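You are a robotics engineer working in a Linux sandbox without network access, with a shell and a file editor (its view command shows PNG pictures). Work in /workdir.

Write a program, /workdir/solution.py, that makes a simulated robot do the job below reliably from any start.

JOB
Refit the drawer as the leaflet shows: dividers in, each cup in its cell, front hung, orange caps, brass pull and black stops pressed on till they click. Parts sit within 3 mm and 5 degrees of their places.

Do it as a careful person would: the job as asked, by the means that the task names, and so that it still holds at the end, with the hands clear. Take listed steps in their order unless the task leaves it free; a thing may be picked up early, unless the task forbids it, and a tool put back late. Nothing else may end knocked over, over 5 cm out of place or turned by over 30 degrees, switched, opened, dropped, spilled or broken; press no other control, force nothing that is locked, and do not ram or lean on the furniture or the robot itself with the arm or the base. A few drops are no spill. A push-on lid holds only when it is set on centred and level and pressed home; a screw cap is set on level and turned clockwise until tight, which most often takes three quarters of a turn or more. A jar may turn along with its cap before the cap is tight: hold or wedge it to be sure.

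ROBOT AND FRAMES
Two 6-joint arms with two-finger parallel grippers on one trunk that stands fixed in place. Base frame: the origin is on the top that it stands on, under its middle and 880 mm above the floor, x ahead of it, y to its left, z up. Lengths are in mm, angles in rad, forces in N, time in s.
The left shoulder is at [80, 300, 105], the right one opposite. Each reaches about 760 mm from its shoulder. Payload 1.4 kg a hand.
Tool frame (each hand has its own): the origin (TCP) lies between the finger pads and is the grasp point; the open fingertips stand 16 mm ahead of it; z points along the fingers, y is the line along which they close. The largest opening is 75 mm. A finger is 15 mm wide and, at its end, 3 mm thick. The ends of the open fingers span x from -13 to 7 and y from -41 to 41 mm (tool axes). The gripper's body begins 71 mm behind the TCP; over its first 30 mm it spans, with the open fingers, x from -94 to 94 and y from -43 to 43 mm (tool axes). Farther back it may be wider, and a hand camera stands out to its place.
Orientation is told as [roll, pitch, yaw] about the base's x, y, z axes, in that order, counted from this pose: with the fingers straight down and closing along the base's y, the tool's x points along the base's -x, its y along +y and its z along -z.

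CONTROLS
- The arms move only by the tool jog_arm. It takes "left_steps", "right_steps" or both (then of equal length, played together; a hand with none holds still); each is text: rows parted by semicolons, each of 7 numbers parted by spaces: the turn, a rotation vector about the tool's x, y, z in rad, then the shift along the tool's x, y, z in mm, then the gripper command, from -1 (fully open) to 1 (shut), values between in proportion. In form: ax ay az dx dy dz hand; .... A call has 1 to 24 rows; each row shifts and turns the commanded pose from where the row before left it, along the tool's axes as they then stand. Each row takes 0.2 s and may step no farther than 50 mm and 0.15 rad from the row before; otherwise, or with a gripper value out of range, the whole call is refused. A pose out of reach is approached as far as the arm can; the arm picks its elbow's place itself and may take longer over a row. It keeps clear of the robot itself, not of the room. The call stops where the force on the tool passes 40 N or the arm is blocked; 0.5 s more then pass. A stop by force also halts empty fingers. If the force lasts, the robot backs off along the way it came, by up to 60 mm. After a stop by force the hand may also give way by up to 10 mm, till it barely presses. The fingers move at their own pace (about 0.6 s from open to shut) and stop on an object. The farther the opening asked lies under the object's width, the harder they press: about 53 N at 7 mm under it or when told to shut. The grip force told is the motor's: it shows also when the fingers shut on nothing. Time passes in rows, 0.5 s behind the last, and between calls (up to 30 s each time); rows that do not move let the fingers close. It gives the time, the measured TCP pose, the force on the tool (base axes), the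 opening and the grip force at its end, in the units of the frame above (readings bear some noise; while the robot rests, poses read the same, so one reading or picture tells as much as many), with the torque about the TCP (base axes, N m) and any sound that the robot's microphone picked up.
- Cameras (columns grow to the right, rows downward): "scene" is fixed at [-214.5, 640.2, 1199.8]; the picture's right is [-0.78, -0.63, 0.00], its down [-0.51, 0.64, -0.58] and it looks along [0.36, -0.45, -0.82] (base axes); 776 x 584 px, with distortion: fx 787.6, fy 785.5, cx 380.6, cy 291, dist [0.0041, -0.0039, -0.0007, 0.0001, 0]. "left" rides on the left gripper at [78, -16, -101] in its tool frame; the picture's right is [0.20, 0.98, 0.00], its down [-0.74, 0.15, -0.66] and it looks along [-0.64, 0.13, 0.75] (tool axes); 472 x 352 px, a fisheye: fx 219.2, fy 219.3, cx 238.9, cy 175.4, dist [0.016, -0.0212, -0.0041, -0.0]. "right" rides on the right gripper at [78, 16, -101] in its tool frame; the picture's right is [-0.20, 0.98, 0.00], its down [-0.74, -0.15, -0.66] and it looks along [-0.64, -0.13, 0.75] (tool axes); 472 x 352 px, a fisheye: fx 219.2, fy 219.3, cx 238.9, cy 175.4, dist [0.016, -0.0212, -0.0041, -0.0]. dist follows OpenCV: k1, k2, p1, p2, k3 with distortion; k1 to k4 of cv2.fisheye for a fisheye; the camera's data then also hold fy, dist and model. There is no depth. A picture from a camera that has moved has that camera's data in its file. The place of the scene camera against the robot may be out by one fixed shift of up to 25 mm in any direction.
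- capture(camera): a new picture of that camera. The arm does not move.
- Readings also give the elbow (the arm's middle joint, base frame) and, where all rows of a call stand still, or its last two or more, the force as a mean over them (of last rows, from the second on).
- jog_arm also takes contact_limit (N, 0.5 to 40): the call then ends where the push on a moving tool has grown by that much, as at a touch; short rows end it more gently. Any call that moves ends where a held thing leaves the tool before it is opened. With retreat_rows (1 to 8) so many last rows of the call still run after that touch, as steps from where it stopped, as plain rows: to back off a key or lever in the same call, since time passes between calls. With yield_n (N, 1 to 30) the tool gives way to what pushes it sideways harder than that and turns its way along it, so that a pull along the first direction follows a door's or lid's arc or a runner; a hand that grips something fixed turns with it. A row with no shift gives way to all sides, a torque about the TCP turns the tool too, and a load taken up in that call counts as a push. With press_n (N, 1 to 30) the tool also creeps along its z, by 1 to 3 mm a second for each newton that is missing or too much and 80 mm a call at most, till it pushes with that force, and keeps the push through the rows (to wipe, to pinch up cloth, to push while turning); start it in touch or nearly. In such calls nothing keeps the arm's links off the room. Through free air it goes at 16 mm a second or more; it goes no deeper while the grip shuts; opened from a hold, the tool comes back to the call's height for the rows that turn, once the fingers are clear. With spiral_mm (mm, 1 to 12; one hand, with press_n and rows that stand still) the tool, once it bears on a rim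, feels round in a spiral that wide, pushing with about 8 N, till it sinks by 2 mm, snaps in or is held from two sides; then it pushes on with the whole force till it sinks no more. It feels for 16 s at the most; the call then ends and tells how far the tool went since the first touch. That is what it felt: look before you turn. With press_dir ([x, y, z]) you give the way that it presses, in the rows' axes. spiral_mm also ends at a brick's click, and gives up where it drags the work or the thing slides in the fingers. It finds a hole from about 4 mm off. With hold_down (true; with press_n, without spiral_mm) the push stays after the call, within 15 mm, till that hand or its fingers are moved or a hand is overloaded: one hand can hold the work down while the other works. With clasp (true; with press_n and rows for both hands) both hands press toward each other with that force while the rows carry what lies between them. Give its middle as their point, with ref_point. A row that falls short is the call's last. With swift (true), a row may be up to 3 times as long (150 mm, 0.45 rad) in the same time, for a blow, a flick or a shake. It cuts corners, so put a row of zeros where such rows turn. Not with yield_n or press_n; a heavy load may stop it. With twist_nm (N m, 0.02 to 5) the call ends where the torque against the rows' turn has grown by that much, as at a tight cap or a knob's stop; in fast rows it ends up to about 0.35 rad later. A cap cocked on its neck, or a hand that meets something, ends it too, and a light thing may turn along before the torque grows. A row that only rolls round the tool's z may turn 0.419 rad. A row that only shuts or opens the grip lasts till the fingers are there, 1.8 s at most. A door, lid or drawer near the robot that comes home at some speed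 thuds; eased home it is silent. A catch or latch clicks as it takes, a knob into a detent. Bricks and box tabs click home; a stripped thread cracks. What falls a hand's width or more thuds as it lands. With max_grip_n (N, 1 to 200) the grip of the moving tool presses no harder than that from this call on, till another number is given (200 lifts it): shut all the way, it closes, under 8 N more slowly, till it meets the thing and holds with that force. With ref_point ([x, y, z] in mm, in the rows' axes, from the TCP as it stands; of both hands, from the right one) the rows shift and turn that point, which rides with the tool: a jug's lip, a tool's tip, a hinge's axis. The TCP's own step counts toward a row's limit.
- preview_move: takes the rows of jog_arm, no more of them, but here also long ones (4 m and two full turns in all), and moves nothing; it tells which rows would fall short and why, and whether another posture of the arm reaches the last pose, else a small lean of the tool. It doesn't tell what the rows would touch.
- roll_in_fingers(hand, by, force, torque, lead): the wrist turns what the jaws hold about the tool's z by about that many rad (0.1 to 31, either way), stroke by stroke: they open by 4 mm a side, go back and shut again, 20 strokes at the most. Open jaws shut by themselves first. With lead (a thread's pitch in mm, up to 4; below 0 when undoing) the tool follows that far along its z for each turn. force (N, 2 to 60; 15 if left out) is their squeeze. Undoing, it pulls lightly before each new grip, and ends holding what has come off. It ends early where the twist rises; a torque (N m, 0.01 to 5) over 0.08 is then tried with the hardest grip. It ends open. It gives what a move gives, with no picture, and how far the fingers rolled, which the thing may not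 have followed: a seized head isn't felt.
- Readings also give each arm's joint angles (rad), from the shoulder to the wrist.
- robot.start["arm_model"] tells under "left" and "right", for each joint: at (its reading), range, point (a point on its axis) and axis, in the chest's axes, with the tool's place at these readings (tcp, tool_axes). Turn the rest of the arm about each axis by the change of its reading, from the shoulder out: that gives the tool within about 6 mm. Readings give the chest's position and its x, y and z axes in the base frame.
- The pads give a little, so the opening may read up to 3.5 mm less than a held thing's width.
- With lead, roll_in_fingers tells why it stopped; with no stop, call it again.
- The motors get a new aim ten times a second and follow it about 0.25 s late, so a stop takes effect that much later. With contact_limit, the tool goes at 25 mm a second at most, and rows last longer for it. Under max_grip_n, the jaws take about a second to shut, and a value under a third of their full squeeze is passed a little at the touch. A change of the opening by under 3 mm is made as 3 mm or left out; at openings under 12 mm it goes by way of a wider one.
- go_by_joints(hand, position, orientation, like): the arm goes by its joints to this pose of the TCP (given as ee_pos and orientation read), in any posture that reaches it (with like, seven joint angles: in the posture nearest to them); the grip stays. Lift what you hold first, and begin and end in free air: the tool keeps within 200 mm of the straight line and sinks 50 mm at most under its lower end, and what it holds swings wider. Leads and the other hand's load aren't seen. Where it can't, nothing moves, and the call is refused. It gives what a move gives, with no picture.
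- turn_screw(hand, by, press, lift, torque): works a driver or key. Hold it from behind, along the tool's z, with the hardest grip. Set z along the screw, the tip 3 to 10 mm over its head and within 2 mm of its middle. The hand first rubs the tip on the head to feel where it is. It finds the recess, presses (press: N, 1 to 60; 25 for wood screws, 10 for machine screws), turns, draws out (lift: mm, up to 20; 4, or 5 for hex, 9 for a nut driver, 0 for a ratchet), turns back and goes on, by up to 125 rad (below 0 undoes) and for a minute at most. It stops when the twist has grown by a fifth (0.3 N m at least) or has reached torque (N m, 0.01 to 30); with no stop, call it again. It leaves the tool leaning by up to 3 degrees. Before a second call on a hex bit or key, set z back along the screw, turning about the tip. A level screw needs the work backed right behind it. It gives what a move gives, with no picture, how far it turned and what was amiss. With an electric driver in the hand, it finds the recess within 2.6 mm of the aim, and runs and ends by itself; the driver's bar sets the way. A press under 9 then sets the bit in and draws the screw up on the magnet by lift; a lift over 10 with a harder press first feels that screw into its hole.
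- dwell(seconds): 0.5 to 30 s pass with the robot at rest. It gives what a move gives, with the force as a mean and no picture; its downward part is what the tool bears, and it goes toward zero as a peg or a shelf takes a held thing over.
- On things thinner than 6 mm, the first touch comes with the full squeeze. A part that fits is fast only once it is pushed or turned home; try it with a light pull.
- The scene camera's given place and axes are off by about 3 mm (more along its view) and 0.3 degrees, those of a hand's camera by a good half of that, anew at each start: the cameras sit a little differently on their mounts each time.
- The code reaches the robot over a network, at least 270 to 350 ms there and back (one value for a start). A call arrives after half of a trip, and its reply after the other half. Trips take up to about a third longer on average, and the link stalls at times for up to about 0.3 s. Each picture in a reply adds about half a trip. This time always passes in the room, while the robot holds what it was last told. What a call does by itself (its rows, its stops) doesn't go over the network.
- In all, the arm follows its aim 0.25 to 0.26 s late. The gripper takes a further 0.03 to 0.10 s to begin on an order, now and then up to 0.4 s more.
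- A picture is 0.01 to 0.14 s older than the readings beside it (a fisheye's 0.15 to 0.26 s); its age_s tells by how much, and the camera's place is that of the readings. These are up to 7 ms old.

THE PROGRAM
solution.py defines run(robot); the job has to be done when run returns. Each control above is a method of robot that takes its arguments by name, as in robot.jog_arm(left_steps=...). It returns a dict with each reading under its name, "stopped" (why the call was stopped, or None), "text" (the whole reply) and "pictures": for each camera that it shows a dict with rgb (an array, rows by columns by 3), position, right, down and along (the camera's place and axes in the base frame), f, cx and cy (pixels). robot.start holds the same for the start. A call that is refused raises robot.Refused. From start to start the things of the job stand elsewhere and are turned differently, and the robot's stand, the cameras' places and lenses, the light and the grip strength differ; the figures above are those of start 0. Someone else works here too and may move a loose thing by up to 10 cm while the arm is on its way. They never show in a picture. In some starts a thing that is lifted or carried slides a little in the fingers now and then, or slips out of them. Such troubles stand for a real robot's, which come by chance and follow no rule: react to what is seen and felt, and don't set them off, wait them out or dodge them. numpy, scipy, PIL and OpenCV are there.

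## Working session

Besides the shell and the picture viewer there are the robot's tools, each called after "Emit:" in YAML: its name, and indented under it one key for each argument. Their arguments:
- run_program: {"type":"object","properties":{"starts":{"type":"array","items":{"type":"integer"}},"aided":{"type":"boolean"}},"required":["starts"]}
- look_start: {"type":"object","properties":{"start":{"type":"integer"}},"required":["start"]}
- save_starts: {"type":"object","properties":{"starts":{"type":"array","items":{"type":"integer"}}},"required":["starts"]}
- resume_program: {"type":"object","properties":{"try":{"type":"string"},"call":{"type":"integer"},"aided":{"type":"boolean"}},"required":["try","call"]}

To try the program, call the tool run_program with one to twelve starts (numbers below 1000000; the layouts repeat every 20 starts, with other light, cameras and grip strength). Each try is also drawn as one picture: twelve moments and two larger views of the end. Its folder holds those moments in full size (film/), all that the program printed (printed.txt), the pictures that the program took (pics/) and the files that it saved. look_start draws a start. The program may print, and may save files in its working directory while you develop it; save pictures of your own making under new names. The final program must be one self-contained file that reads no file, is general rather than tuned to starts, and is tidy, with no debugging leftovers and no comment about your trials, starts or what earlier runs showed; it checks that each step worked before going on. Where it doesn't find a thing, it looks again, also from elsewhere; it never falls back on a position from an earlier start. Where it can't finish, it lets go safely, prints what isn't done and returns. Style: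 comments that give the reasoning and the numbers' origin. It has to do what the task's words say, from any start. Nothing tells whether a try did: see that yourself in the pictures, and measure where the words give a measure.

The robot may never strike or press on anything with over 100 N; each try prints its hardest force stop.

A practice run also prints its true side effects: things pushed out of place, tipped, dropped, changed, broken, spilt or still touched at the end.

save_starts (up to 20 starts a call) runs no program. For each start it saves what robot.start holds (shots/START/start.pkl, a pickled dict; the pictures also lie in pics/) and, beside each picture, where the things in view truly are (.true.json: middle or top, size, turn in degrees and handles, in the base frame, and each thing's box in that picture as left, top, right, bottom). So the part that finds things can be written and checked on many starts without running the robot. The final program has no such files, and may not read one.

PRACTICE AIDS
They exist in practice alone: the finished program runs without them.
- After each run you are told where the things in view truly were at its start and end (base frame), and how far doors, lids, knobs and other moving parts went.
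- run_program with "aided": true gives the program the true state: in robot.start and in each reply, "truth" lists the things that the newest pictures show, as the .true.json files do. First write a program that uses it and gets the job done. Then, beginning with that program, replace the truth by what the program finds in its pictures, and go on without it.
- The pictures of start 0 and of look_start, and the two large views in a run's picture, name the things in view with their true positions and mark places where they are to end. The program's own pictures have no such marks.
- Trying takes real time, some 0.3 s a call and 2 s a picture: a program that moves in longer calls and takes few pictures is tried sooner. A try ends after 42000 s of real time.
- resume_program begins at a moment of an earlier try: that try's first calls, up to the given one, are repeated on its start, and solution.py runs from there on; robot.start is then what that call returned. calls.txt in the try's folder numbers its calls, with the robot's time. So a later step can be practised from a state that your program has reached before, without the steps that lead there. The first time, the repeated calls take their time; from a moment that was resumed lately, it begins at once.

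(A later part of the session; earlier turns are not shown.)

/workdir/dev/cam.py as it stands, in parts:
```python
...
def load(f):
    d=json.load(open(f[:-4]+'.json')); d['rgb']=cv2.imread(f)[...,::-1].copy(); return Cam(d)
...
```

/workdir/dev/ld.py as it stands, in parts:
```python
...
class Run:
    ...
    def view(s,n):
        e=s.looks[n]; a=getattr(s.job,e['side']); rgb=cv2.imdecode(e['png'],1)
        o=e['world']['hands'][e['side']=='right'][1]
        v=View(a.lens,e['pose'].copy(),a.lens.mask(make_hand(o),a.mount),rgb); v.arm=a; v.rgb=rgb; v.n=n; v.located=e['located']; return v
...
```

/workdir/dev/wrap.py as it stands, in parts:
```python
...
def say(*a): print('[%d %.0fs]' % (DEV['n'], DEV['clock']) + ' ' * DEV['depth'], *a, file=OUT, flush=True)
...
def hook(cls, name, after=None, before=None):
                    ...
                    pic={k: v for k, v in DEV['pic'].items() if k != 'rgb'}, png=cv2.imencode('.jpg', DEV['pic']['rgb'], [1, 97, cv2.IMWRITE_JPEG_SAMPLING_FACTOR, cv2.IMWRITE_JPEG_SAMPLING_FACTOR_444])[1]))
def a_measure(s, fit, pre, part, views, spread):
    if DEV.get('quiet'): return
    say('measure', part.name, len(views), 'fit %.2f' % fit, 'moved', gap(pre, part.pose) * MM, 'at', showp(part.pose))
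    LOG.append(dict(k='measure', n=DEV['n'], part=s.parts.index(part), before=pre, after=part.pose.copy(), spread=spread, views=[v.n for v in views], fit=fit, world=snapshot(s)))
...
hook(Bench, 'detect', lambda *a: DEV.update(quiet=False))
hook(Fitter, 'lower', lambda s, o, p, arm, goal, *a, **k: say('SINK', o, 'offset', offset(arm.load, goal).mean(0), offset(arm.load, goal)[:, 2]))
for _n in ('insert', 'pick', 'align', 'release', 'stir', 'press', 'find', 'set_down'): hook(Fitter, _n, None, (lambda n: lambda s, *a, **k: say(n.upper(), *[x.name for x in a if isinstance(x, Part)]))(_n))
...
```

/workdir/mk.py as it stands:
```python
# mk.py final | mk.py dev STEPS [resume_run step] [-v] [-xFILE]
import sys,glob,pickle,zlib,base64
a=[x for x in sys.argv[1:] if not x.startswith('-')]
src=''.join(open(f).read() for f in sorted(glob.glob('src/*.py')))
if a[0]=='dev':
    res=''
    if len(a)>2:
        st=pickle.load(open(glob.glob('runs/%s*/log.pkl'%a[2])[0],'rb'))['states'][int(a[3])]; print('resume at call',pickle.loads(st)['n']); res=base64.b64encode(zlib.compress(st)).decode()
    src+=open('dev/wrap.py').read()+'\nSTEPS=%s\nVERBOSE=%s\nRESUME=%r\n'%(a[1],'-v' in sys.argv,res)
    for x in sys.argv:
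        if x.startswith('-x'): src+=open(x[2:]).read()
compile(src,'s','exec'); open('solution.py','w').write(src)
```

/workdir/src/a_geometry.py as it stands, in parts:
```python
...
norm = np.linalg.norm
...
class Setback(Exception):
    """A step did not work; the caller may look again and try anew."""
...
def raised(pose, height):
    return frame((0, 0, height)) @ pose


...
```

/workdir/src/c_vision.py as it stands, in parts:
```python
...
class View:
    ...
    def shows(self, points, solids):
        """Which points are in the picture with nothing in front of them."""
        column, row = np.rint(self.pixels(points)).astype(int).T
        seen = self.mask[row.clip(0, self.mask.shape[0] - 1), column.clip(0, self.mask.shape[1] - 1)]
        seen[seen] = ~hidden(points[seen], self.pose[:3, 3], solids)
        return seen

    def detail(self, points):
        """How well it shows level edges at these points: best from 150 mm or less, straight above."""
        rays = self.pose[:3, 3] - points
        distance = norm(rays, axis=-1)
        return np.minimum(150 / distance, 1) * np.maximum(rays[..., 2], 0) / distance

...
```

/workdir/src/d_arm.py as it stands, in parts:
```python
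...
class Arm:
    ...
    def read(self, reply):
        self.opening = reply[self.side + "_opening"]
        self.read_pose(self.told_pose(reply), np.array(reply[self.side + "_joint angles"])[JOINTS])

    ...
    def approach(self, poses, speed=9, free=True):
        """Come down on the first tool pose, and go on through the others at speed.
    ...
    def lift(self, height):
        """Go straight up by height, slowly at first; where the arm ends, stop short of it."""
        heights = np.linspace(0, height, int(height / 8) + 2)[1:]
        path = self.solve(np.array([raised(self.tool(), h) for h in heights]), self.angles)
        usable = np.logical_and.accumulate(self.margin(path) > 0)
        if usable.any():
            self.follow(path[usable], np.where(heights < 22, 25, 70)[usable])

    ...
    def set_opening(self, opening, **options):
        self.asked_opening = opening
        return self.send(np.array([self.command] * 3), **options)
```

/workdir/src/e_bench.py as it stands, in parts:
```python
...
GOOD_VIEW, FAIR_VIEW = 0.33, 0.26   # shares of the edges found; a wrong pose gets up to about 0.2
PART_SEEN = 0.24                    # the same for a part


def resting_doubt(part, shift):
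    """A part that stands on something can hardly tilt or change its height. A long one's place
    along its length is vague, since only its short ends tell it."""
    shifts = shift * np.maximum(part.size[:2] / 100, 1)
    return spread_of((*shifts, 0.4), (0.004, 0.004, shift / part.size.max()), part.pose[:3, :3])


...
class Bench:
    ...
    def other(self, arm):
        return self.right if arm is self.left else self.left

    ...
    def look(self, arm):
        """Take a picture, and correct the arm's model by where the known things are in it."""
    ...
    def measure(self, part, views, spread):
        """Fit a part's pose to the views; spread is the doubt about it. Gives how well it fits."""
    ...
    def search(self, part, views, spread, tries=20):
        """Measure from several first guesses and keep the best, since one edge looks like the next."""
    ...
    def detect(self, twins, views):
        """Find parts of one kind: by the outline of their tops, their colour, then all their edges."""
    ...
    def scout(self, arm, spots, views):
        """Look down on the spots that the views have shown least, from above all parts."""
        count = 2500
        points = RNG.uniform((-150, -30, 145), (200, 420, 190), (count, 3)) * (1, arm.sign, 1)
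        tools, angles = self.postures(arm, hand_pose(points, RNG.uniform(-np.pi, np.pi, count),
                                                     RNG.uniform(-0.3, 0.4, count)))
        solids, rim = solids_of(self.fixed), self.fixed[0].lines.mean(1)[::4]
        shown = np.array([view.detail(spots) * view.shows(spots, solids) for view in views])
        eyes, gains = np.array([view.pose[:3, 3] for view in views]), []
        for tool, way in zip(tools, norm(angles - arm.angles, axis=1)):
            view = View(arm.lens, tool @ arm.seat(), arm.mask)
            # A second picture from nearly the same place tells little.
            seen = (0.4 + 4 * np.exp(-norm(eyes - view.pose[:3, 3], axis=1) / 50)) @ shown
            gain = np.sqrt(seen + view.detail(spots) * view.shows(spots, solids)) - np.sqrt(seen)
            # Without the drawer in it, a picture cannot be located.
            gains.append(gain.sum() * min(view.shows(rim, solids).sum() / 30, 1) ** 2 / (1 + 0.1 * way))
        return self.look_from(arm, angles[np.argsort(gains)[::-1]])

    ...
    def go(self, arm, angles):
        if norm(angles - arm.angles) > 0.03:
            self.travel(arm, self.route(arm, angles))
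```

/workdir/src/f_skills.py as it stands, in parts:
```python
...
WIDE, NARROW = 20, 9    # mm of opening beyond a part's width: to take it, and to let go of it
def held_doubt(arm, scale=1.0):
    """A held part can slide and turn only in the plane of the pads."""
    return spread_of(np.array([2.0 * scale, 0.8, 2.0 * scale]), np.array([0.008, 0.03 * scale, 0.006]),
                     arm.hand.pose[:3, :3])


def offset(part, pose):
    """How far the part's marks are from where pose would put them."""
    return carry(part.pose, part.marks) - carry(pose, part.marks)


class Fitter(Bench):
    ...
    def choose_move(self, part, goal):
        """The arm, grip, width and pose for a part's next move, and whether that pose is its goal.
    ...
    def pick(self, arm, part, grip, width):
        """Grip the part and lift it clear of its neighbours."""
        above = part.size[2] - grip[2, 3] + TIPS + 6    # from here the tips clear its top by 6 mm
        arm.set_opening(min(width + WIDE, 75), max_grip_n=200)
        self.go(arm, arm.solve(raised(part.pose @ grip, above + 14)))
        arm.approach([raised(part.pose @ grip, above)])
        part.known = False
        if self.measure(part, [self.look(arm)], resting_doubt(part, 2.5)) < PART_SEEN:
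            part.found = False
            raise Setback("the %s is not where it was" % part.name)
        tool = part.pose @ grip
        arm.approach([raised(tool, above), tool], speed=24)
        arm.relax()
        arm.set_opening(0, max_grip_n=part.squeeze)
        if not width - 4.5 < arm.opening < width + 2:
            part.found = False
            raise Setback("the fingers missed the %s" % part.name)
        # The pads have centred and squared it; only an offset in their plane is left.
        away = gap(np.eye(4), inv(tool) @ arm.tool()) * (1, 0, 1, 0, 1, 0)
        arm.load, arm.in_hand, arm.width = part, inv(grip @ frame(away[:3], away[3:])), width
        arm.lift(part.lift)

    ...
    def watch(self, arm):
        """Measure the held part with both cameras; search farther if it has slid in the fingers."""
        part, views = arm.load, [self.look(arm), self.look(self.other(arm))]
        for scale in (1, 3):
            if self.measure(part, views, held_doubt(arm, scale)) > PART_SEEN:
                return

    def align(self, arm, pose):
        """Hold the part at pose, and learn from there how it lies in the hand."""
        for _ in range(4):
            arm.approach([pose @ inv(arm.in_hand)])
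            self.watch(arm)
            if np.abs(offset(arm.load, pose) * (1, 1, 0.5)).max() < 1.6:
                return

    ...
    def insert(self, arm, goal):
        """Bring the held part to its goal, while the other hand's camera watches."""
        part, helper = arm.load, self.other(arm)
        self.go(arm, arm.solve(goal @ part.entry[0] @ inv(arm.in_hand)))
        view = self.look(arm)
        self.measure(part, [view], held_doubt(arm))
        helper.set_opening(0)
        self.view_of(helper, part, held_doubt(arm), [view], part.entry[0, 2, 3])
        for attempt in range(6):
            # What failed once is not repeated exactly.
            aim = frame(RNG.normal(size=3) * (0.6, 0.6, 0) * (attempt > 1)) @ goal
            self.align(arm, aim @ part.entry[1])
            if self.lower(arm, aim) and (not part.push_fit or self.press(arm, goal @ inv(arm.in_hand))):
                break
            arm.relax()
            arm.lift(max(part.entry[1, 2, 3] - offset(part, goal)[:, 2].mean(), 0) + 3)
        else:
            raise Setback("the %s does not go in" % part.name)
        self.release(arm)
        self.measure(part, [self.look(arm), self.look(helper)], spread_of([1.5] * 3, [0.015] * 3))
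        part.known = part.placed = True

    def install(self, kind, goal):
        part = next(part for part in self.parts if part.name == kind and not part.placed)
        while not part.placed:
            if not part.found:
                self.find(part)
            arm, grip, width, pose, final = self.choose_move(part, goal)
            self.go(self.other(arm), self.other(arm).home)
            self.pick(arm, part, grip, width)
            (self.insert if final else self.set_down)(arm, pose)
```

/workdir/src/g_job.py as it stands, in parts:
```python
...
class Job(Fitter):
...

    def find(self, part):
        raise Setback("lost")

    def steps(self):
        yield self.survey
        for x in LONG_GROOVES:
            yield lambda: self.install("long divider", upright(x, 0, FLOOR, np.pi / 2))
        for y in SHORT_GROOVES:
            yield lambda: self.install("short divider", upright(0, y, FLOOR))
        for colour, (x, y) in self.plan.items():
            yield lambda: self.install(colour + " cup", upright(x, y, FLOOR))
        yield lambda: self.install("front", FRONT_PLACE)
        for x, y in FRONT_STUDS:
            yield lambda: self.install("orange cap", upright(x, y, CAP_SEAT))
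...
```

View /workdir/start0/pics/000_scene.png

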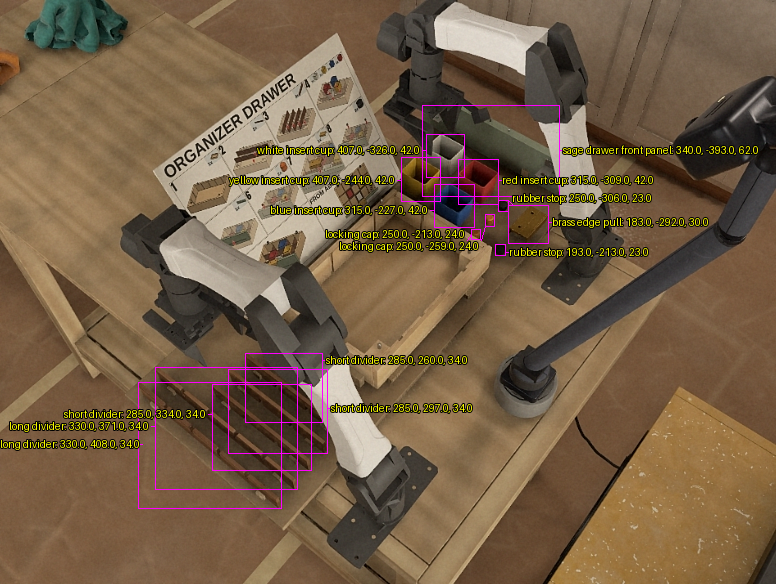

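```bash
cd /workdir && cp -r src src_bak2 && python3 - <<'E'
import re
p='src/e_bench.py'; s=open(p).read()
s=s.replace('''PART_SEEN = 0.24                    # the same for a part
''','''PART_SURE, PART_SEEN = 0.38, 0.24   # the same for a part
''')
s=s.replace('''        shown = np.array([view.detail(spots) * view.shows(spots, solids) for view in views])
        eyes, gains = np.array([view.pose[:3, 3] for view in views]), []
''','''        shown = np.reshape([view.detail(spots) * view.shows(spots, solids) for view in views], (-1, len(spots)))
        eyes, gains = np.reshape([view.pose[:3, 3] for view in views], (-1, 3)), []
''')
open(p,'w').write(s)

p='src/f_skills.py'; s=open(p).read()
old=s[s.index("        arm.approach([raised(part.pose @ grip, above)])\n"):s.index("        tool = part.pose @ grip\n")]
new='''        part.known = False
        for _ in range(3):
            expected = part.pose
            arm.approach([raised(expected @ grip, above)])
            part.found = self.search(part, [self.look(arm)], resting_doubt(part, 4)) > PART_SEEN
            if not part.found:
                raise Setback("the %s is not where it was" % part.name)
            if np.abs(offset(part, expected)).max() < 6:
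                break
'''
s=s.replace(old,new)
old=s[s.index("        part, views = arm.load, [self.look(arm), self.look(self.other(arm))]\n"):s.index("    def align(")]
new='''        part, views = arm.load, [self.look(arm), self.look(self.other(arm))]
        if self.measure(part, views, held_doubt(arm)) < PART_SURE:
            self.search(part, views, held_doubt(arm, 2), 8)

'''
s=s.replace(old,new)
s=s.replace('''        view = self.look(arm)
        self.measure(part, [view], held_doubt(arm))
''','''        view = self.look(arm)
        self.search(part, [view], held_doubt(arm, 2), 8)
''')
old=s[s.index("    def install(self"):]
new='''    def recover(self):
        """After a setback: tell what the hands still hold, and bring them up into free air."""
        for arm in self.arms:
            if arm.load and arm.opening < arm.width - 4.5:
                arm.load.found, arm.load = False, None
            if not arm.load and arm.asked_opening == 0 and arm.opening > 1:
                arm.set_opening(min(arm.opening + NARROW, 75), max_grip_n=200)
            if arm.hand.pose[2, 3] < 130:
                arm.lift(135 - arm.hand.pose[2, 3])

    def install(self, kind, goal):
        part = next(part for part in self.parts if part.name == kind and not part.placed)
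        for _ in range(5):
            try:
                for arm in self.arms:
                    self.go(arm, arm.home)
                if not part.found:
                    self.find(part)
                arm, grip, width, pose, final = self.choose_move(part, goal)
                self.pick(arm, part, grip, width)
                (self.insert if final else self.set_down)(arm, pose)
            except Setback as setback:
                self.note(setback)
                self.recover()
                if any(arm.load for arm in self.arms):
                    raise
            if part.placed:
                return
        raise Setback("the %s is not in its place" % kind)

    def note(self, setback):
        print("Trying again, since %s." % setback)
'''
s=s.replace(old,new)
open(p,'w').write(s)

p='src/g_job.py'; s=open(p).read()
s=s.replace('''    def find(self, part):
        raise Setback("lost")
''','''    def find(self, part):
        """Look for a part round where it last was, then over all of that side of the board."""
        arm, views = self.left if part.pose[1, 3] > 0 else self.right, []
        spots = np.mgrid[-140:210:25, 190:441:25, 50:51].reshape(3, -1).T * (1., arm.sign, 1)
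        for radius in (130, 1000):
            near = spots[norm(spots - part.pose[:3, 3], axis=1) < radius]
            for _ in range(3 * bool(len(near))):
                views.append(self.scout(arm, near, views))
            self.detect([part], views)
            if part.found:
                return
        raise Setback("the %s cannot be found" % part.name)
''')
open(p,'w').write(s)

p='dev/wrap.py'; s=open(p).read()
s=s.replace("hook(Fitter, 'lower',","""def b_search(s, part, *a, **k): q = DEV.get('quiet'); DEV['quiet'] = True; return q, part.pose.copy()
def a_search(s, fit, pre, part, views, spread, *a):
    DEV['quiet'] = pre[0]; a_measure(s, fit, pre[1], part, views, spread, 'search')
hook(Bench, 'search', a_search, b_search)
hook(Fitter, 'note', None, lambda s, e: say('SETBACK', e))
hook(Fitter, 'lower',""")
s=s.replace("def a_measure(s, fit, pre, part, views, spread):","def a_measure(s, fit, pre, part, views, spread, word='measure'):").replace("say('measure', part.name","say(word, part.name")
open(p,'w').write(s)
E
python3 mk.py dev 'range(17)'
```

```text
(no output)
```

Emit:
run_program:
  starts: [44,45,46,47]

```text
start 44: the program ran to its end; ended at 1107 s after 501 calls; force stops 0; side effects: dr red is still touched; picture: runs/019_start44/film.png
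truly, at the start (base frame, mm): long divider middle [330.0, 408.0, 34.0], turned 0.0 degrees; long divider middle [330.0, 371.0, 34.0], turned 0.0 degrees; short divider middle [285.0, 334.0, 34.0], turned 0.0 degrees; short divider middle [285.0, 297.0, 34.0], turned 0.0 degrees; short divider middle [285.0, 260.0, 34.0], turned 0.0 degrees; short divider middle [285.0, 223.0, 34.0], turned 0.0 degrees; sage drawer front panel middle [340.0, -393.0, 62.0], turned 0.0 degrees; red insert cup middle [315.0, -309.0, 42.0], turned -90.0 degrees; blue insert cup middle [315.0, -227.0, 42.0], turned -90.0 degrees; yellow insert cup middle [407.0, -244.0, 42.0], turned -90.0 degrees; white insert cup middle [395.0, -315.0, 42.0], turned -99.0 degrees; brass edge pull middle [183.0, -292.0, 30.0], turned -90.0 degrees; locking cap middle [250.0, -213.0, 24.0], turned -90.0 degrees; rubber stop middle [250.0, -306.0, 23.0], turned -90.0 degrees; locking cap middle [250.0, -259.0, 24.0], turned -90.0 degrees; rubber stop middle [193.0, -213.0, 23.0], turned -90.0 degrees
truly, at the end (base frame, mm): long divider middle [331.0, 0.0, 48.0], turned -90.0 degrees; long divider middle [263.0, 0.0, 48.0], turned -90.0 degrees; short divider middle [297.0, -91.0, 48.0], turned -180.0 degrees; short divider middle [297.0, -31.0, 48.0], turned 0.0 degrees; short divider middle [297.0, 29.0, 48.0], turned 0.0 degrees; short divider middle [297.0, 90.0, 48.0], turned 0.0 degrees; sage drawer front panel middle [340.0, -393.0, 62.0], turned 0.0 degrees; red insert cup middle [296.0, 60.0, 123.0], turned -90.0 degrees; blue insert cup middle [364.0, -1.0, 56.0], turned -89.0 degrees; yellow insert cup middle [407.0, -244.0, 42.0], turned -90.0 degrees; white insert cup middle [395.0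, -315.0, 42.0], turned -99.0 degrees; brass edge pull middle [183.0, -292.0, 30.0], turned -90.0 degrees; rubber stop middle [250.0, -306.0, 23.0], turned -90.0 degrees; locking cap middle [250.0, -259.0, 24.0], turned -90.0 degrees; rubber stop middle [193.0, -213.0, 23.0], turned -90.0 degrees; maple drawer carcass middle [297.0, 0.0, 62.0], turned -90.0 degrees
Trying again, since the right arm stopped: no reach.
Trying again, since the red cup does not go in.
step 8 <run_path>.Setback: the red cup does not go in

start 45: the program ran to its end; ended at 1386 s after 678 calls; force stops 0; side effects: dr lock1 is still touched; picture: runs/019_start45/film.png
truly, at the start (base frame, mm): long divider middle [330.0, 408.0, 34.0], turned 0.0 degrees; long divider middle [330.0, 371.0, 34.0], turned 0.0 degrees; short divider middle [285.0, 334.0, 34.0], turned 0.0 degrees; short divider middle [285.0, 297.0, 34.0], turned 0.0 degrees; short divider middle [285.0, 260.0, 34.0], turned 0.0 degrees; short divider middle [285.0, 223.0, 34.0], turned 0.0 degrees; sage drawer front panel middle [340.0, -393.0, 62.0], turned 0.0 degrees; red insert cup middle [315.0, -309.0, 42.0], turned -90.0 degrees; blue insert cup middle [315.0, -227.0, 42.0], turned -90.0 degrees; yellow insert cup middle [407.0, -244.0, 42.0], turned -90.0 degrees; white insert cup middle [407.0, -326.0, 42.0], turned -90.0 degrees; brass edge pull middle [183.0, -292.0, 30.0], turned -90.0 degrees; locking cap middle [248.0, -222.0, 24.0], turned 28.0 degrees; rubber stop middle [250.0, -306.0, 23.0], turned -90.0 degrees; locking cap middle [250.0, -259.0, 24.0], turned -90.0 degrees; rubber stop middle [193.0, -213.0, 23.0], turned -90.0 degrees
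truly, at the end (base frame, mm): long divider middle [331.0, -2.0, 57.0], turned -90.0 degrees; long divider middle [264.0, -3.0, 57.0], turned -90.0 degrees; short divider middle [298.0, -93.0, 62.0], turned 0.0 degrees; short divider middle [297.0, -33.0, 58.0], turned 0.0 degrees; short divider middle [297.0, 88.0, 51.0], turned 0.0 degrees; short divider middle [297.0, 27.0, 55.0], turned 0.0 degrees; sage drawer front panel middle [193.0, -1.0, 82.0], turned -90.0 degrees; red insert cup middle [296.0, 57.0, 61.0], turned -90.0 degrees; blue insert cup middle [364.0, -3.0, 65.0], turned -90.0 degrees; yellow insert cup middle [296.0, -63.0, 68.0], turned -90.0 degrees; white insert cup middle [230.0, -3.0, 65.0], turned -89.0 degrees; brass edge pull middle [183.0, -292.0, 30.0], turned -90.0 degrees; locking cap middle [248.0, -222.0, 24.0], turned 28.0 degrees; rubber stop middle [250.0, -306.0, 23.0], turned -90.0 degrees; locking cap middle [211.0, -126.0, 113.0], turned -93.0 degrees; rubber stop middle [193.0, -213.0, 23.0], turned -90.0 degrees
Trying again, since the right arm stopped: no reach.
Trying again, since the orange cap does not go in.
step 12 <run_path>.Setback: the orange cap does not go in

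start 46: the program ran to its end; ended at 355 s after 156 calls; force stops 0; side effects: none; picture: runs/019_start46/film.png
truly, at the start (base frame, mm): long divider middle [330.0, 408.0, 34.0], turned 0.0 degrees; long divider middle [330.0, 371.0, 34.0], turned 0.0 degrees; short divider middle [285.0, 334.0, 34.0], turned 0.0 degrees; short divider middle [285.0, 297.0, 34.0], turned 0.0 degrees; short divider middle [285.0, 260.0, 34.0], turned 0.0 degrees; short divider middle [285.0, 223.0, 34.0], turned 0.0 degrees; sage drawer front panel middle [340.0, -393.0, 62.0], turned 0.0 degrees; red insert cup middle [315.0, -309.0, 42.0], turned -90.0 degrees; blue insert cup middle [315.0, -227.0, 42.0], turned -90.0 degrees; yellow insert cup middle [407.0, -244.0, 42.0], turned -90.0 degrees; white insert cup middle [407.0, -326.0, 42.0], turned -90.0 degrees; brass edge pull middle [183.0, -292.0, 30.0], turned -90.0 degrees; locking cap middle [255.0, -199.0, 24.0], turned 151.0 degrees; rubber stop middle [250.0, -306.0, 23.0], turned -90.0 degrees; locking cap middle [250.0, -259.0, 24.0], turned -90.0 degrees; rubber stop middle [180.0, -210.0, 23.0], turned 11.0 degrees
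truly, at the end (base frame, mm): long divider middle [331.0, 1.0, 48.0], turned -90.0 degrees; long divider middle [263.0, 0.0, 48.0], turned -90.0 degrees; short divider middle [285.0, 334.0, 34.0], turned 0.0 degrees; short divider middle [285.0, 297.0, 34.0], turned 0.0 degrees; short divider middle [285.0, 260.0, 34.0], turned 0.0 degrees; short divider middle [70.0, 42.0, 18.0], turned -52.0 degrees; sage drawer front panel middle [340.0, -393.0, 62.0], turned 0.0 degrees; red insert cup middle [315.0, -309.0, 42.0], turned -90.0 degrees; blue insert cup middle [315.0, -227.0, 42.0], turned -90.0 degrees; yellow insert cup middle [407.0, -244.0, 42.0], turned -90.0 degrees; white insert cup middle [407.0, -326.0, 42.0], turned -90.0 degrees; brass edge pull middle [183.0, -292.0, 30.0], turned -90.0 degrees; locking cap middle [255.0, -199.0, 24.0], turned 151.0 degrees; rubber stop middle [250.0, -306.0, 23.0], turned -90.0 degrees; locking cap middle [250.0, -259.0, 24.0], turned -90.0 degrees; rubber stop middle [180.0, -210.0, 23.0], turned 11.0 degrees
step 3 AttributeError: 'float' object has no attribute 'astype'

start 47: the program ran to its end; ended at 414 s after 201 calls; force stops 0; side effects: none; picture: runs/019_start47/film.png
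truly, at the start (base frame, mm): long divider middle [330.0, 408.0, 34.0], turned 0.0 degrees; long divider middle [330.0, 371.0, 34.0], turned 0.0 degrees; short divider middle [285.0, 334.0, 34.0], turned 0.0 degrees; short divider middle [285.0, 297.0, 34.0], turned 0.0 degrees; short divider middle [285.0, 260.0, 34.0], turned 0.0 degrees; short divider middle [285.0, 223.0, 34.0], turned 0.0 degrees; sage drawer front panel middle [340.0, -393.0, 62.0], turned 0.0 degrees; red insert cup middle [315.0, -309.0, 42.0], turned -90.0 degrees; blue insert cup middle [315.0, -227.0, 42.0], turned -90.0 degrees; yellow insert cup middle [407.0, -244.0, 42.0], turned -90.0 degrees; white insert cup middle [407.0, -326.0, 42.0], turned -90.0 degrees; brass edge pull middle [183.0, -292.0, 30.0], turned -90.0 degrees; locking cap middle [250.0, -213.0, 24.0], turned -90.0 degrees; rubber stop middle [250.0, -306.0, 23.0], turned -90.0 degrees; locking cap middle [250.0, -259.0, 24.0], turned -90.0 degrees; rubber stop middle [198.0, -200.0, 23.0], turned -45.0 degrees
truly, at the end (base frame, mm): long divider middle [331.0, 0.0, 48.0], turned -90.0 degrees; long divider middle [263.0, 0.0, 48.0], turned -90.0 degrees; short divider middle [78.0, 5.0, 18.0], turned -55.0 degrees; short divider middle [285.0, 297.0, 34.0], turned 0.0 degrees; short divider middle [285.0, 260.0, 34.0], turned 0.0 degrees; short divider middle [285.0, 223.0, 34.0], turned 0.0 degrees; sage drawer front panel middle [340.0, -393.0, 62.0], turned 0.0 degrees; red insert cup middle [315.0, -309.0, 42.0], turned -90.0 degrees; blue insert cup middle [315.0, -227.0, 42.0], turned -90.0 degrees; yellow insert cup middle [407.0, -244.0, 42.0], turned -90.0 degrees; white insert cup middle [407.0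, -326.0, 42.0], turned -90.0 degrees; brass edge pull middle [183.0, -292.0, 30.0], turned -90.0 degrees; locking cap middle [250.0, -213.0, 24.0], turned -90.0 degrees; rubber stop middle [250.0, -306.0, 23.0], turned -90.0 degrees; locking cap middle [250.0, -259.0, 24.0], turned -90.0 degrees; rubber stop middle [198.0, -200.0, 23.0], turned -45.0 degrees
Trying again, since the right arm stopped: no reach.
Trying again, since no grip on the short divider can be reached.
Trying again, since no grip on the short divider can be reached.
Trying again, since no grip on the short divider can be reached.
step 3 <run_path>.Setback: the short divider is not in its place
```

```bash
cd /workdir; for s in 46 47; do echo == $s; awk '/STEP 3/{f=1} f' runs/019_start$s/out.txt | cut -c1-330 | grep -v "^  File\|~~~\|\^^" | head -34; done
```

```text
== 46
[130 284s] === STEP 3 real 472
[131 284s] route l to [299.5 297.6 161.8] [-0.5 -5.8 -0.1] ok
[133 291s] route r to [ 293.1 -298.1  157.5] [-0.1 -6.   0.1] ok
[136 298s] grip left short divider pick [284.7 223.1  42.9] [ -0.8 -10.4   0.2] w 6 place [68.5 42.2 27. ] [  0.  -10.3 -51.8] RELAY
[136 298s] PICK short divider
[137 311s]  opening l 26 -> 26.4
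[138 311s]  route l to [284.7 223.1  87.9] [ -0.8 -10.4   0.2] ok
[141 317s]  look l [0.44] 1 innov [ 1.9   0.15 -0.38 -1.23 -4.1   4.4 ]
[141 317s]  search short divider 1 fit 0.50 moved [-0.42 -0.31 -0.19  0.18  4.    1.78] at [284.3 222.4  15.7] [-0.8  0.1  0.2]
[144 326s]  opening l 0 -> 5.3
[145 329s] SET_DOWN
[146 329s]  route l to [68.2 42.5 87.3] [  0.  -10.5 -51.8] ok
[149 338s]  look l [0.42] 1 innov [-1.02  1.09 -0.36  1.25 -2.97  1.21]
[149 338s]  measure short divider 1 fit 0.41 moved [ 1.25 -0.22 -0.72 -4.54 -6.15 -2.2 ] at [69.9 42.7 18.7] [  0.2  -0.4 -51.4]
[150 343s]  follow l push 0 err [ -3   0 -14  15   6   2] xyz [ 1.9 -1.1  3.4  0.5 -6.   6.3] z -1.6
[150 343s]  RELEASE
[152 346s]   opening l 15 -> 15.2
[154 349s]  look l [0.45] 1 innov [-0.64  0.5   0.33 -0.11  1.21 -4.69]
[154 349s]  measure short divider 1 fit 0.22 moved [-2.33  2.32  0.   -0.02 -0.17 -0.46] at [68.2 43.4  0. ] [  0.   -0.  -51.4]
[155 349s] route l to [300.2 297.5 161.4] [-0.5 -5.9 -0.1] ok
[156 355s] Traceback (most recent call last):
    states[i] = pickle.dumps(save_state(job)); say('=== STEP', i, 'real %.0f' % (time.time() - t0)); step()
    yield lambda: self.install("short divider", upright(0, y, FLOOR))
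    self.find(part)
    self.detect([part], views)
    try: out = f(self, *a, **k)
    try: out = f(self, *a, **k)
    for x, y, yaw, score in matches(edges, top, yaws, 20 + 8 * len(twins)):
    spectrum, scores = fft2(edges.astype(np.complex64)), []
AttributeError: 'float' object has no attribute 'astype'

[156 355s] END real 544
== 47
[150 313s] === STEP 3 real 553
[151 313s] route l to [296.6 296.3 160.6] [-0.1 -6.2 -0.2] ok
[153 319s] route r to [ 301.6 -299.1  158.5] [ 0.4 -5.8  0.1] ok
[155 324s] grip left short divider pick [284.7 332.8  44.1] [ -0.  -10.3  -0. ] w 6 place [70.8 11.8 27. ] [  0.  -10.3 -54.2] RELAY
[155 324s] PICK short divider
[156 337s]  opening l 26 -> 26.1
[157 337s]  route l to [284.7 332.8  89.1] [ -0.  -10.3  -0. ] ok
[160 343s]  look l [0.41] 1 innov [-0.21 -0.03 -0.06 -0.96 -0.57  3.38]
[160 343s]  search short divider 1 fit 0.47 moved [-9.82 -0.15 -0.47  1.21 -0.72  1.95] at [274.8 332.6  16.6] [ 0.  -0.   0.1]
[162 346s]  look l [0.42] 1 innov [ 0.07 -0.08  0.1  -0.48 -2.73 -0.18]
[162 346s]  search short divider 1 fit 0.49 moved [ 0.6   0.09 -0.15  3.67 -3.61 -1.57] at [275.4 332.7  16.4] [ 0.2 -0.2 -0. ]
[165 355s]  opening l 0 -> 5.5
[166 358s] SET_DOWN
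[167 358s]  route l to [70.3 12.5 83.8] [  0.  -10.2 -54.2] ok
[171 370s]  look l [0.31, 0.31, 0.33] 7 innov [-1.66 -2.5  -1.71  1.11 -7.79  2.37]
[171 370s]  measure short divider 1 fit 0.35 moved [ 0.63 -0.54 -0.53  3.19 -2.68 -1.39] at [71.   8.4 18.6] [  0.4  -0.  -53.8]
[172 374s]  follow l push 0 err [ -3  -1 -13  15   4  -7] xyz [ 1.8 -0.5  3.3  1.8 -4.4 -3.3] z -1.7
[172 374s]  RELEASE
[174 377s]   opening l 15 -> 15.2
[176 380s]  look l [0.35] 1 innov [ 0.15  0.15 -0.14  1.74 -0.28  0.15]
[176 380s]  measure short divider 1 fit 0.32 moved [ 1.68 -1.92  0.02  0.12 -0.18 -0.48] at [74.4  9.4  0. ] [  0.   -0.  -54.4]
[177 380s] route l to [297.  296.4 159.4] [ 0.  -6.1  0. ] ok
[179 387s] grip right short divider pick [74.4  9.4 27. ] [ -0.  -10.3 125.6] w 6 place [297. -90.  57.] [  0.  -10.3  -0. ] final
[179 387s] PICK short divider
[180 389s]  opening r 26 -> 26.1
[181 389s]  route r to [74.4  9.4 72. ] [ -0.  -10.3 125.6] ok
[184 398s]     <jog_arm> None right hand out of reach, approached as far as the arm can: row 2 (row 2: the arm would meet the robot's body; short by 5.0 mm and 0.017 rad)
[184 398s] SETBACK the right arm stopped: no reach
[186 401s] route r to [ 301.6 -299.1  158.5] [ 0.4 -5.8  0.1] ok
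[190 410s]    <preview_move> None right hand would fall short: row 2 (row 2: the arm would meet the robot's body; short by 23.0 mm and 0.0 rad; another posture of the arm reaches the last pose)
[191 410s]    <preview_move> None right hand would fall short: row 2 (row 2: the arm would meet the robot's body; short by 26.0 mm and 0.0 rad; another posture of the arm reaches the last pose)
[192 410s]    <preview_move> None right hand would fall short: row 2 (row 2: the arm would meet the robot's body; short by 26.0 mm and 0.0 rad; another posture of the arm reaches the last pose)
[193 410s]    <preview_move> None right hand would fall short: row 2 (row 2: the arm would meet the robot's body; short by 24.0 mm and 0.0 rad; another posture of the arm reaches the last pose)
[193 410s] SETBACK no grip on the short divider can be reached
```

View /workdir/runs/019_start45/film.png

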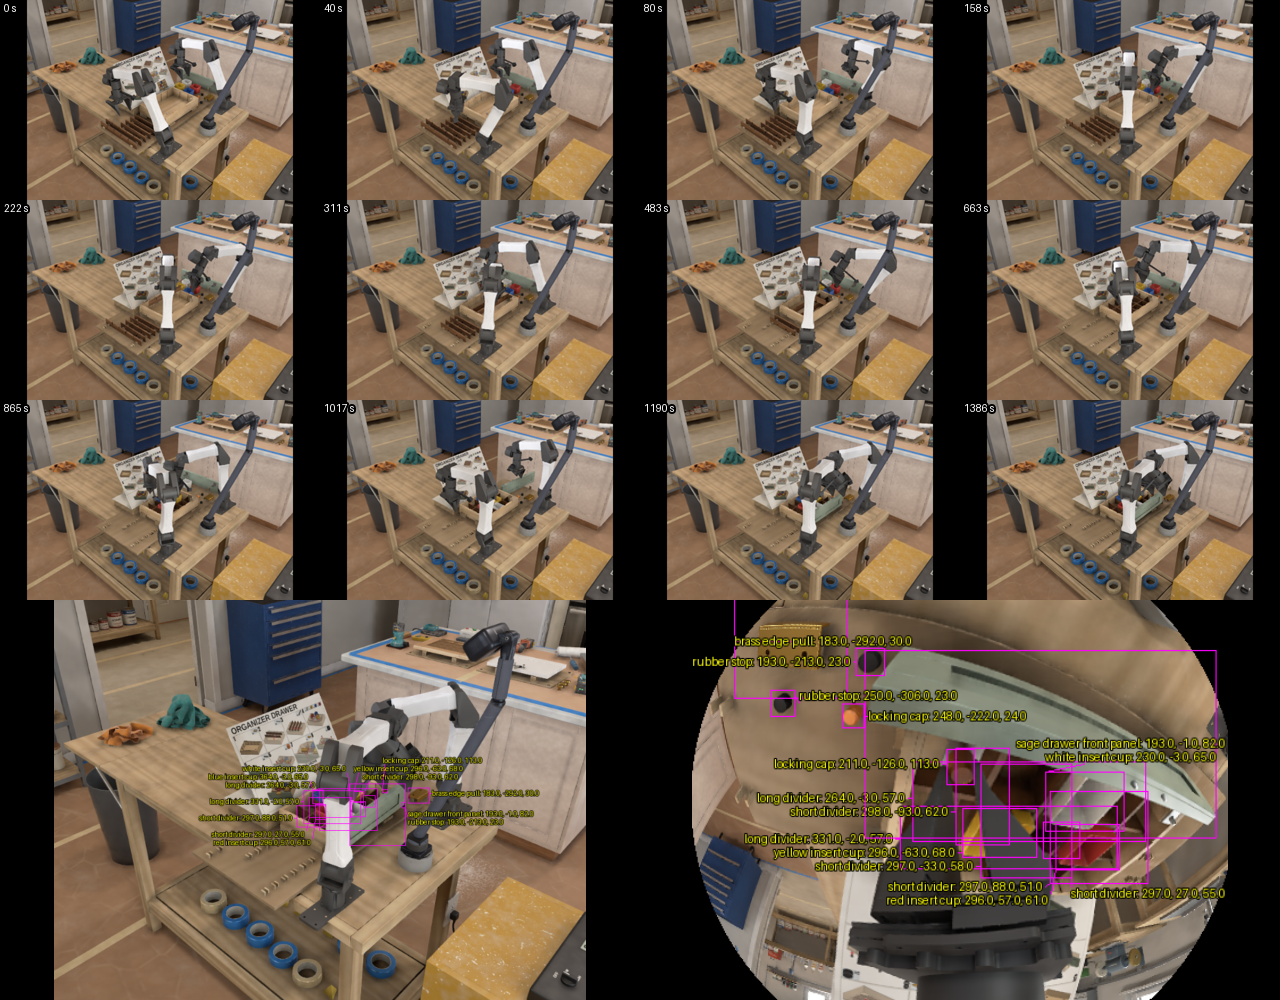

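```bash
cd /workdir && awk '/STEP 12/{f=1} f' runs/019_start45/out.txt | cut -c1-250 | grep -v "^  File\|~~~\|\^^" | head -75; grep -h "<jog" runs/019_start4[45]/out.txt | cut -c1-200 | head -30
```

```text
[550 1129s] === STEP 12 real 1762
[551 1129s] route l to [295.7 294.6 158.1] [-0.1 -6.4 -0.2] ok
[554 1138s] route r to [ 296.7 -296.1  156.5] [ 0.2 -6.  -0. ] ok
[556 1143s] grip right orange cap pick [ 250.1 -258.8   37.2] [-0.   0.  32.5] w 16 place [ 210.  -126.   109.1] [ 0. -0. 30.] final
[556 1143s] PICK orange cap
[557 1146s]  opening r 36 -> 36.0
[558 1146s]  route r to [ 250.1 -258.8   68.7] [-0.   0.  32.5] ok
[561 1152s]  look r [0.42] 1 innov [-0.71 -1.17 -0.97  2.9   2.18  3.56]
[561 1152s]  search orange cap 1 fit 0.47 moved [-0.24 -0.27  0.06  1.88  3.62 42.48] at [ 249.9 -259.1   16.8] [0.1 0.2 4.9]
[564 1159s]  opening r 0 -> 14.6
[565 1162s] INSERT
[566 1162s]  route r to [ 209.8 -126.1  152.4] [ 0.  -0.3 30. ] ok
[568 1165s]  look r [0.5] 1 innov [-0.44  1.17  0.7   1.23 -1.04 -5.91]
[568 1165s]  search orange cap 1 fit 0.60 moved [ -0.78  -0.24   0.44 -58.58 112.97   3.15] at [ 210.1 -126.1  132.6] [-3.4  6.6 -0.5]
[569 1167s]  opening l 0 -> 0.0
[570 1167s]  route l to [ 84.3 -39.1 198.8] [   0.   -39.4 -126.6] ok
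[573 1176s]  look l [0.47] 1 innov [-1.49 -0.93  0.83 -4.94  4.58 -1.64]
[573 1176s]  ALIGN
[575 1180s]   look r [0.54] 1 innov [ 0.04 -0.39 -0.27 -2.49 -3.56  3.17]
[576 1180s]   look l [0.45] 1 innov [-0.52 -0.28  0.61 -2.67 -0.5  -0.76]
[576 1180s]   measure orange cap 2 fit 0.60 moved [ 0.87  0.4  -0.84  1.61 -2.68  0.01] at [ 211.8 -126.4  103.3] [ 0.5 -0.5  0.3]
[578 1184s]   look r [0.53] 1 innov [ 0.19  0.3  -0.11 -1.52 -0.6   0.05]
[579 1184s]   look l [0.45] 1 innov [-0.29 -0.18  0.37 -1.56 -0.24 -0.33]
[579 1184s]   measure orange cap 2 fit 0.59 moved [ 0.07  0.33 -0.21  1.34 -2.73  0.01] at [ 209.9 -125.8  103.7] [ 0.  -0.3  0.1]
[580 1190s]   follow r push 0 err [  1 -14 -15  14   4   0] xyz [  0.1  -0.4   6.3   8.7 -11.9   0.1] z 99.4
[580 1190s]   STIR
[582 1198s]    follow r push 2 err [ -1   6  11 -12  -6  -2] xyz [-0.1  0.6 -4.  -0.4  7.4  1.2] z 92.4
[582 1198s]  SINK True offset [-0.24  0.6   3.78] [3.78 3.78]
[582 1198s]  PRESS
[583 1200s]   follow r push 5 err [ -2   1 -10  11  -3   4] xyz [-0.3  0.1  2.2  0.7  4.2 -5.2] z 90.8
[584 1202s]   follow r push 10 err [-2 -1 -2  3 -3  4] xyz [-0.5 -0.1  0.7  2.2  3.  -5.1] z 89.3
[585 1204s]   follow r push 15 err [-2 -1 -1  3 -3  4] xyz [-0.4 -0.   0.7  2.5  2.8 -5.1] z 89.3
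[586 1206s]   follow r push 20 err [-1  0 -1  3 -3  4] xyz [-0.6  0.1  0.5  1.7  3.4 -4.1] z 89.1
[587 1208s]   follow r push 25 err [-1  1  0  3 -3  3] xyz [-0.7 -0.1 -0.1 -0.   4.7 -3.6] z 88.5
[588 1210s]   follow r push 30 err [-1  8  6  1 -4  2] xyz [-1.2 -0.8 -2.9 -8.6 12.  -2.4] z 85.7
[589 1212s]   follow r push 35 err [-1  3  5  1 -4  2] xyz [-1.2 -0.7 -1.7 -4.   8.2 -2.3] z 86.9
[592 1217s]  ALIGN
[594 1220s]   look r [0.54] 1 innov [ 0.26 -0.43 -0.06 -0.31 -1.06  1.78]
[595 1220s]   look l [0.46] 1 innov [-0.42 -1.44  1.23 -8.   -0.76 -4.27]
[595 1220s]   measure orange cap 2 fit 0.58 moved [ 0.04 -0.3   0.12  0.03  0.14  0.  ] at [ 211.6 -127.4  104. ] [ 0.1 -0.3 -0.2]
[597 1224s]   look r [0.53] 1 innov [ 0.08 -0.06 -0.15 -1.76  1.14  0.39]
[598 1224s]   look l [0.46] 1 innov [-0.24 -0.17  0.15 -1.27  0.06 -1.05]
[598 1224s]   measure orange cap 2 fit 0.53 moved [-0.08  0.03 -0.18  2.05 -3.34  0.01] at [ 210.  -126.3  104.7] [ 0.3 -0.2 -0.1]
[599 1229s]   follow r push 0 err [ 1 -7  4 -3 -3 -6] xyz [-0.7 -0.2  0.3  5.4 -1.2  6.7] z 93.3
[599 1229s]  SINK True offset [-0.74 -0.08  4.67] [4.67 4.67]
[599 1229s]  PRESS
[600 1232s]   follow r push 5 err [ 0 -7  0  2 -3  1] xyz [-1.  -0.1  1.4  5.5 -0.3  0. ] z 90.0
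[601 1234s]   follow r push 10 err [ 0 -1 -2  2 -3  1] xyz [-0.6  0.3  0.7  2.5  2.1 -0. ] z 89.3
[602 1236s]   follow r push 15 err [ 2  0 -3  2 -2  1] xyz [-0.6  0.5  0.7  1.6  1.1  1.2] z 89.3
[603 1238s]   follow r push 20 err [ 2 -3  4 -1 -2  1] xyz [-1.1 -0.1 -0.2  1.6  1.1  1.2] z 88.4
[604 1240s]      <jog_arm> None heard: snap
[604 1240s]   follow r push 25 err [ 2 12 -2 -1 -2  1] xyz [ 0.   1.1 -1.8 -5.7  7.   1. ] z 86.8
[605 1243s]   follow r push 30 err [  2 -12  22 -16  -2   1] xyz [-1.7 -1.  -3.2  5.2 -2.   1.2] z 85.4
[606 1246s]   follow r push 35 err [ 3 20  2 -3 -2  1] xyz [ -0.3   1.   -4.3 -13.   13.    2. ] z 84.2
[609 1250s]  ALIGN
[611 1253s]   look r [0.37] 1 innov [ 0.25 -0.22 -0.55 -0.32 -0.81  0.77]
[612 1253s]   look l [0.28, 0.25, 0.28] 7 innov [-0.51 -0.84 -0.18 -0.86  1.84 -1.01]
[612 1253s]   measure orange cap 2 fit 0.45 moved [  0.75   0.17  -1.13 -12.09  22.35  -0.2 ] at [ 210.9 -124.6   95.5] [-1.3  1.9 -0.1]
[614 1258s]   look r [0.32, 0.33, 0.32] 7 innov [ 0.13 -0.13 -0.14  0.12 -1.28  1.52]
[615 1258s]   look l [0.27, 0.27, 0.27] 7 innov [-0.49  0.03  0.28  3.29  2.35  2.61]
[615 1258s]   measure orange cap 2 fit 0.33 moved [-0.49 -0.42 -0.19 -5.95 11.77  0.04] at [ 210.5 -123.   101.9] [ 0.3  0.1 -0. ]
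[615 1258s]   search orange cap 2 fit 0.42 moved [ -0.07  -0.17   0.    14.41 -15.45  -3.5 ] at [ 210.4 -123.1  101.9] [ 1.1 -0.8 -0.3]
[617 1262s]   look r [0.32, 0.32, 0.32] 7 innov [ 0.44  0.04 -0.33  0.01 -0.24  0.47]
[618 1262s]   look l [0.23, 0.24, 0.24] 7 innov [ 0.07 -0.11  0.07 -0.42 -0.17 -0.23]
[618 1262s]   measure orange cap 2 fit 0.47 moved [-0.74 -0.09  0.51  0.51 -1.08 -0.  ] at [ 210.  -122.9  104.9] [ 0.7 -0.7  0. ]
[620 1267s]   look r [0.32, 0.32, 0.32] 7 innov [ 0.21  0.4  -0.04 -0.07  0.4  -0.61]
[621 1267s]   look l [0.23, 0.23, 0.23] 7 innov [ 0.07 -0.1  -0.03 -0.27 -0.12 -0.3 ]
[621 1267s]   measure orange cap 2 fit 0.37 moved [ 0.39  0.32 -0.63 -2.66  4.48 -0.03] at [ 210.1 -122.4  104.5] [ 0.5 -0.2 -0.1]
[621 1267s]   search orange cap 2 fit 0.42 moved [ -0.41  -0.81   0.25 -42.11  84.27   2.  ] at [ 209.7 -123.2  104.7] [-1.9  4.6 -0.1]
[622 1273s]   follow r push 0 err [  0 -29 -18   4  -9   1] xyz [  0.1   3.   10.6  40.2 -18.7   1.1] z 103.7
[622 1273s]   STIR
[624 1281s]    follow r push 2 err [  6  -9  -5 -13  -8   1] xyz [ 0.2  5.   3.4 26.7 -9.9  8.1] z 104.2
[624 1281s]  SINK False offset [ 0.33  5.43 15.59] [15.59 15.58]
[626 1284s]  ALIGN
[628 1287s]   look r [0.32, 0.32, 0.32] 7 innov [ 0.28 -0.66 -0.22  0.65 -0.71  2.07]
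[165 379s]     <jog_arm> None right hand out of reach, approached as far as the arm can: row 10 (row 10: the arm would meet the robot's body; short by 5.0 mm and 0.0 rad)
[515 1066s]      <jog_arm> None right hand out of reach, approached as far as the arm can: row 6 (row 6: the arm would meet the other arm; short by 4.0 mm and 0.0 rad)
[604 1240s]      <jog_arm> None heard: snap
```

```bash
cd /workdir && cat > dev/forces.py <<'E'
import sys,pickle,glob,numpy as np
np.set_printoptions(precision=1,suppress=True,linewidth=190)
d=pickle.load(open(glob.glob('runs/%s*/log.pkl'%sys.argv[1])[0],'rb'))['log']
for e in d:
    if e['k'] in('jog_arm','dwell') and int(sys.argv[2])<=e['n']<=int(sys.argv[3]):
        s=e['side'][0].split('_')[0] if e['side'] else 'right'; r=e['r']
        print(e['n'],s[0],np.array(r[s+'_ee_pos']),'F',np.array(r[s+'_contact_force']),'open',r[s+'_opening'],'grip',r[s+'_grip_force'],{k:v for k,v in r.items() if not k.startswith(('left','right','chest','clock','stopped'))})
E
python3 dev/forces.py 019_start45 578 609; grep -n "" runs/019_start45/calls.txt | sed -n '604,606p' | cut -c1-400
```

```text
580 r [ 207.3 -116.7  129.7] F [0.8 1.4 5.2] open 14.6 grip 53.1 {}
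581 r [ 204.6 -116.3  125.5] F [ 0.   0.1 -0.9] open 14.6 grip 53.0 {}
582 r [ 206.7 -115.1  122.3] F [-3.  -2.5 -0.9] open 14.6 grip 53.4 {}
583 r [ 205.7 -115.2  120.8] F [1.5 1.5 7. ] open 14.6 grip 52.8 {}
584 r [ 205.3 -115.3  119.4] F [ 1.1  1.  14.3] open 14.6 grip 53.0 {}
585 r [ 205.7 -115.5  119.1] F [-0.3  0.9 13.4] open 14.6 grip 53.5 {}
586 r [ 205.2 -115.2  118.9] F [-1.2  0.1 17.7] open 14.6 grip 52.9 {}
587 r [ 205.2 -115.4  118.2] F [-0.8 -0.7 20.9] open 14.6 grip 52.8 {}
588 r [ 204.5 -116.   115.2] F [-0.6 -0.2 24. ] open 14.6 grip 52.4 {}
589 r [ 204.6 -115.8  117.1] F [-1.   0.4 24.5] open 14.6 grip 52.7 {}
590 r [ 206.  -115.6  120.9] F [-0.5 -0.3  4.6] open 14.6 grip 53.0 {}
591 r [ 206.2 -115.6  121.2] F [-0.9 -0.3  1.8] open 14.6 grip 53.4 {}
592 r [ 206.1 -116.2  136.3] F [-1.6 -2.2 -0.9] open 14.6 grip 52.8 {}
593 r [ 208.4 -117.1  134.1] F [1.  1.3 0.2] open 14.6 grip 53.0 {}
596 r [ 207.4 -116.3  134.6] F [0.5 1.6 1.2] open 14.6 grip 52.5 {}
599 r [ 206.6 -116.1  123.5] F [0.3 3.2 1.8] open 14.6 grip 52.9 {}
600 r [ 205.4 -115.1  120. ] F [-0.2 -0.3 10.1] open 14.6 grip 53.0 {}
601 r [ 205.9 -115.2  119.4] F [-1.6 -0.5 11.3] open 14.6 grip 53.1 {}
602 r [ 205.3 -114.7  119.4] F [-0.6  0.  14. ] open 14.6 grip 53.5 {}
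603 r [ 204.9 -114.9  118.6] F [ 1.8  0.4 21.1] open 14.6 grip 53.1 {}
604 r [ 206.  -114.3  116.7] F [-1.1 -2.  19.9] open 14.6 grip 53.8 {'heard': 'snap'}
605 r [ 204.7 -116.1  115.6] F [ 1.1  0.5 23.6] open 14.6 grip 53.4 {}
606 r [ 205. -114.  114.] F [ 0.  -2.2 25.3] open 14.6 grip 53.3 {}
607 r [ 206.3 -113.6  118.3] F [-0.8 -0.2  6.9] open 14.6 grip 52.9 {}
608 r [ 206.3 -113.7  118.7] F [-1.8 -0.8  2.6] open 14.6 grip 53.2 {}
609 r [ 206.8 -113.5  125.2] F [ -1.9  -2.5 -10.8] open 14.6 grip 52.4 {}
604:604 1240.3 s jog_arm
605:605 1242.7 s jog_arm
606:606 1245.6 s jog_arm
```

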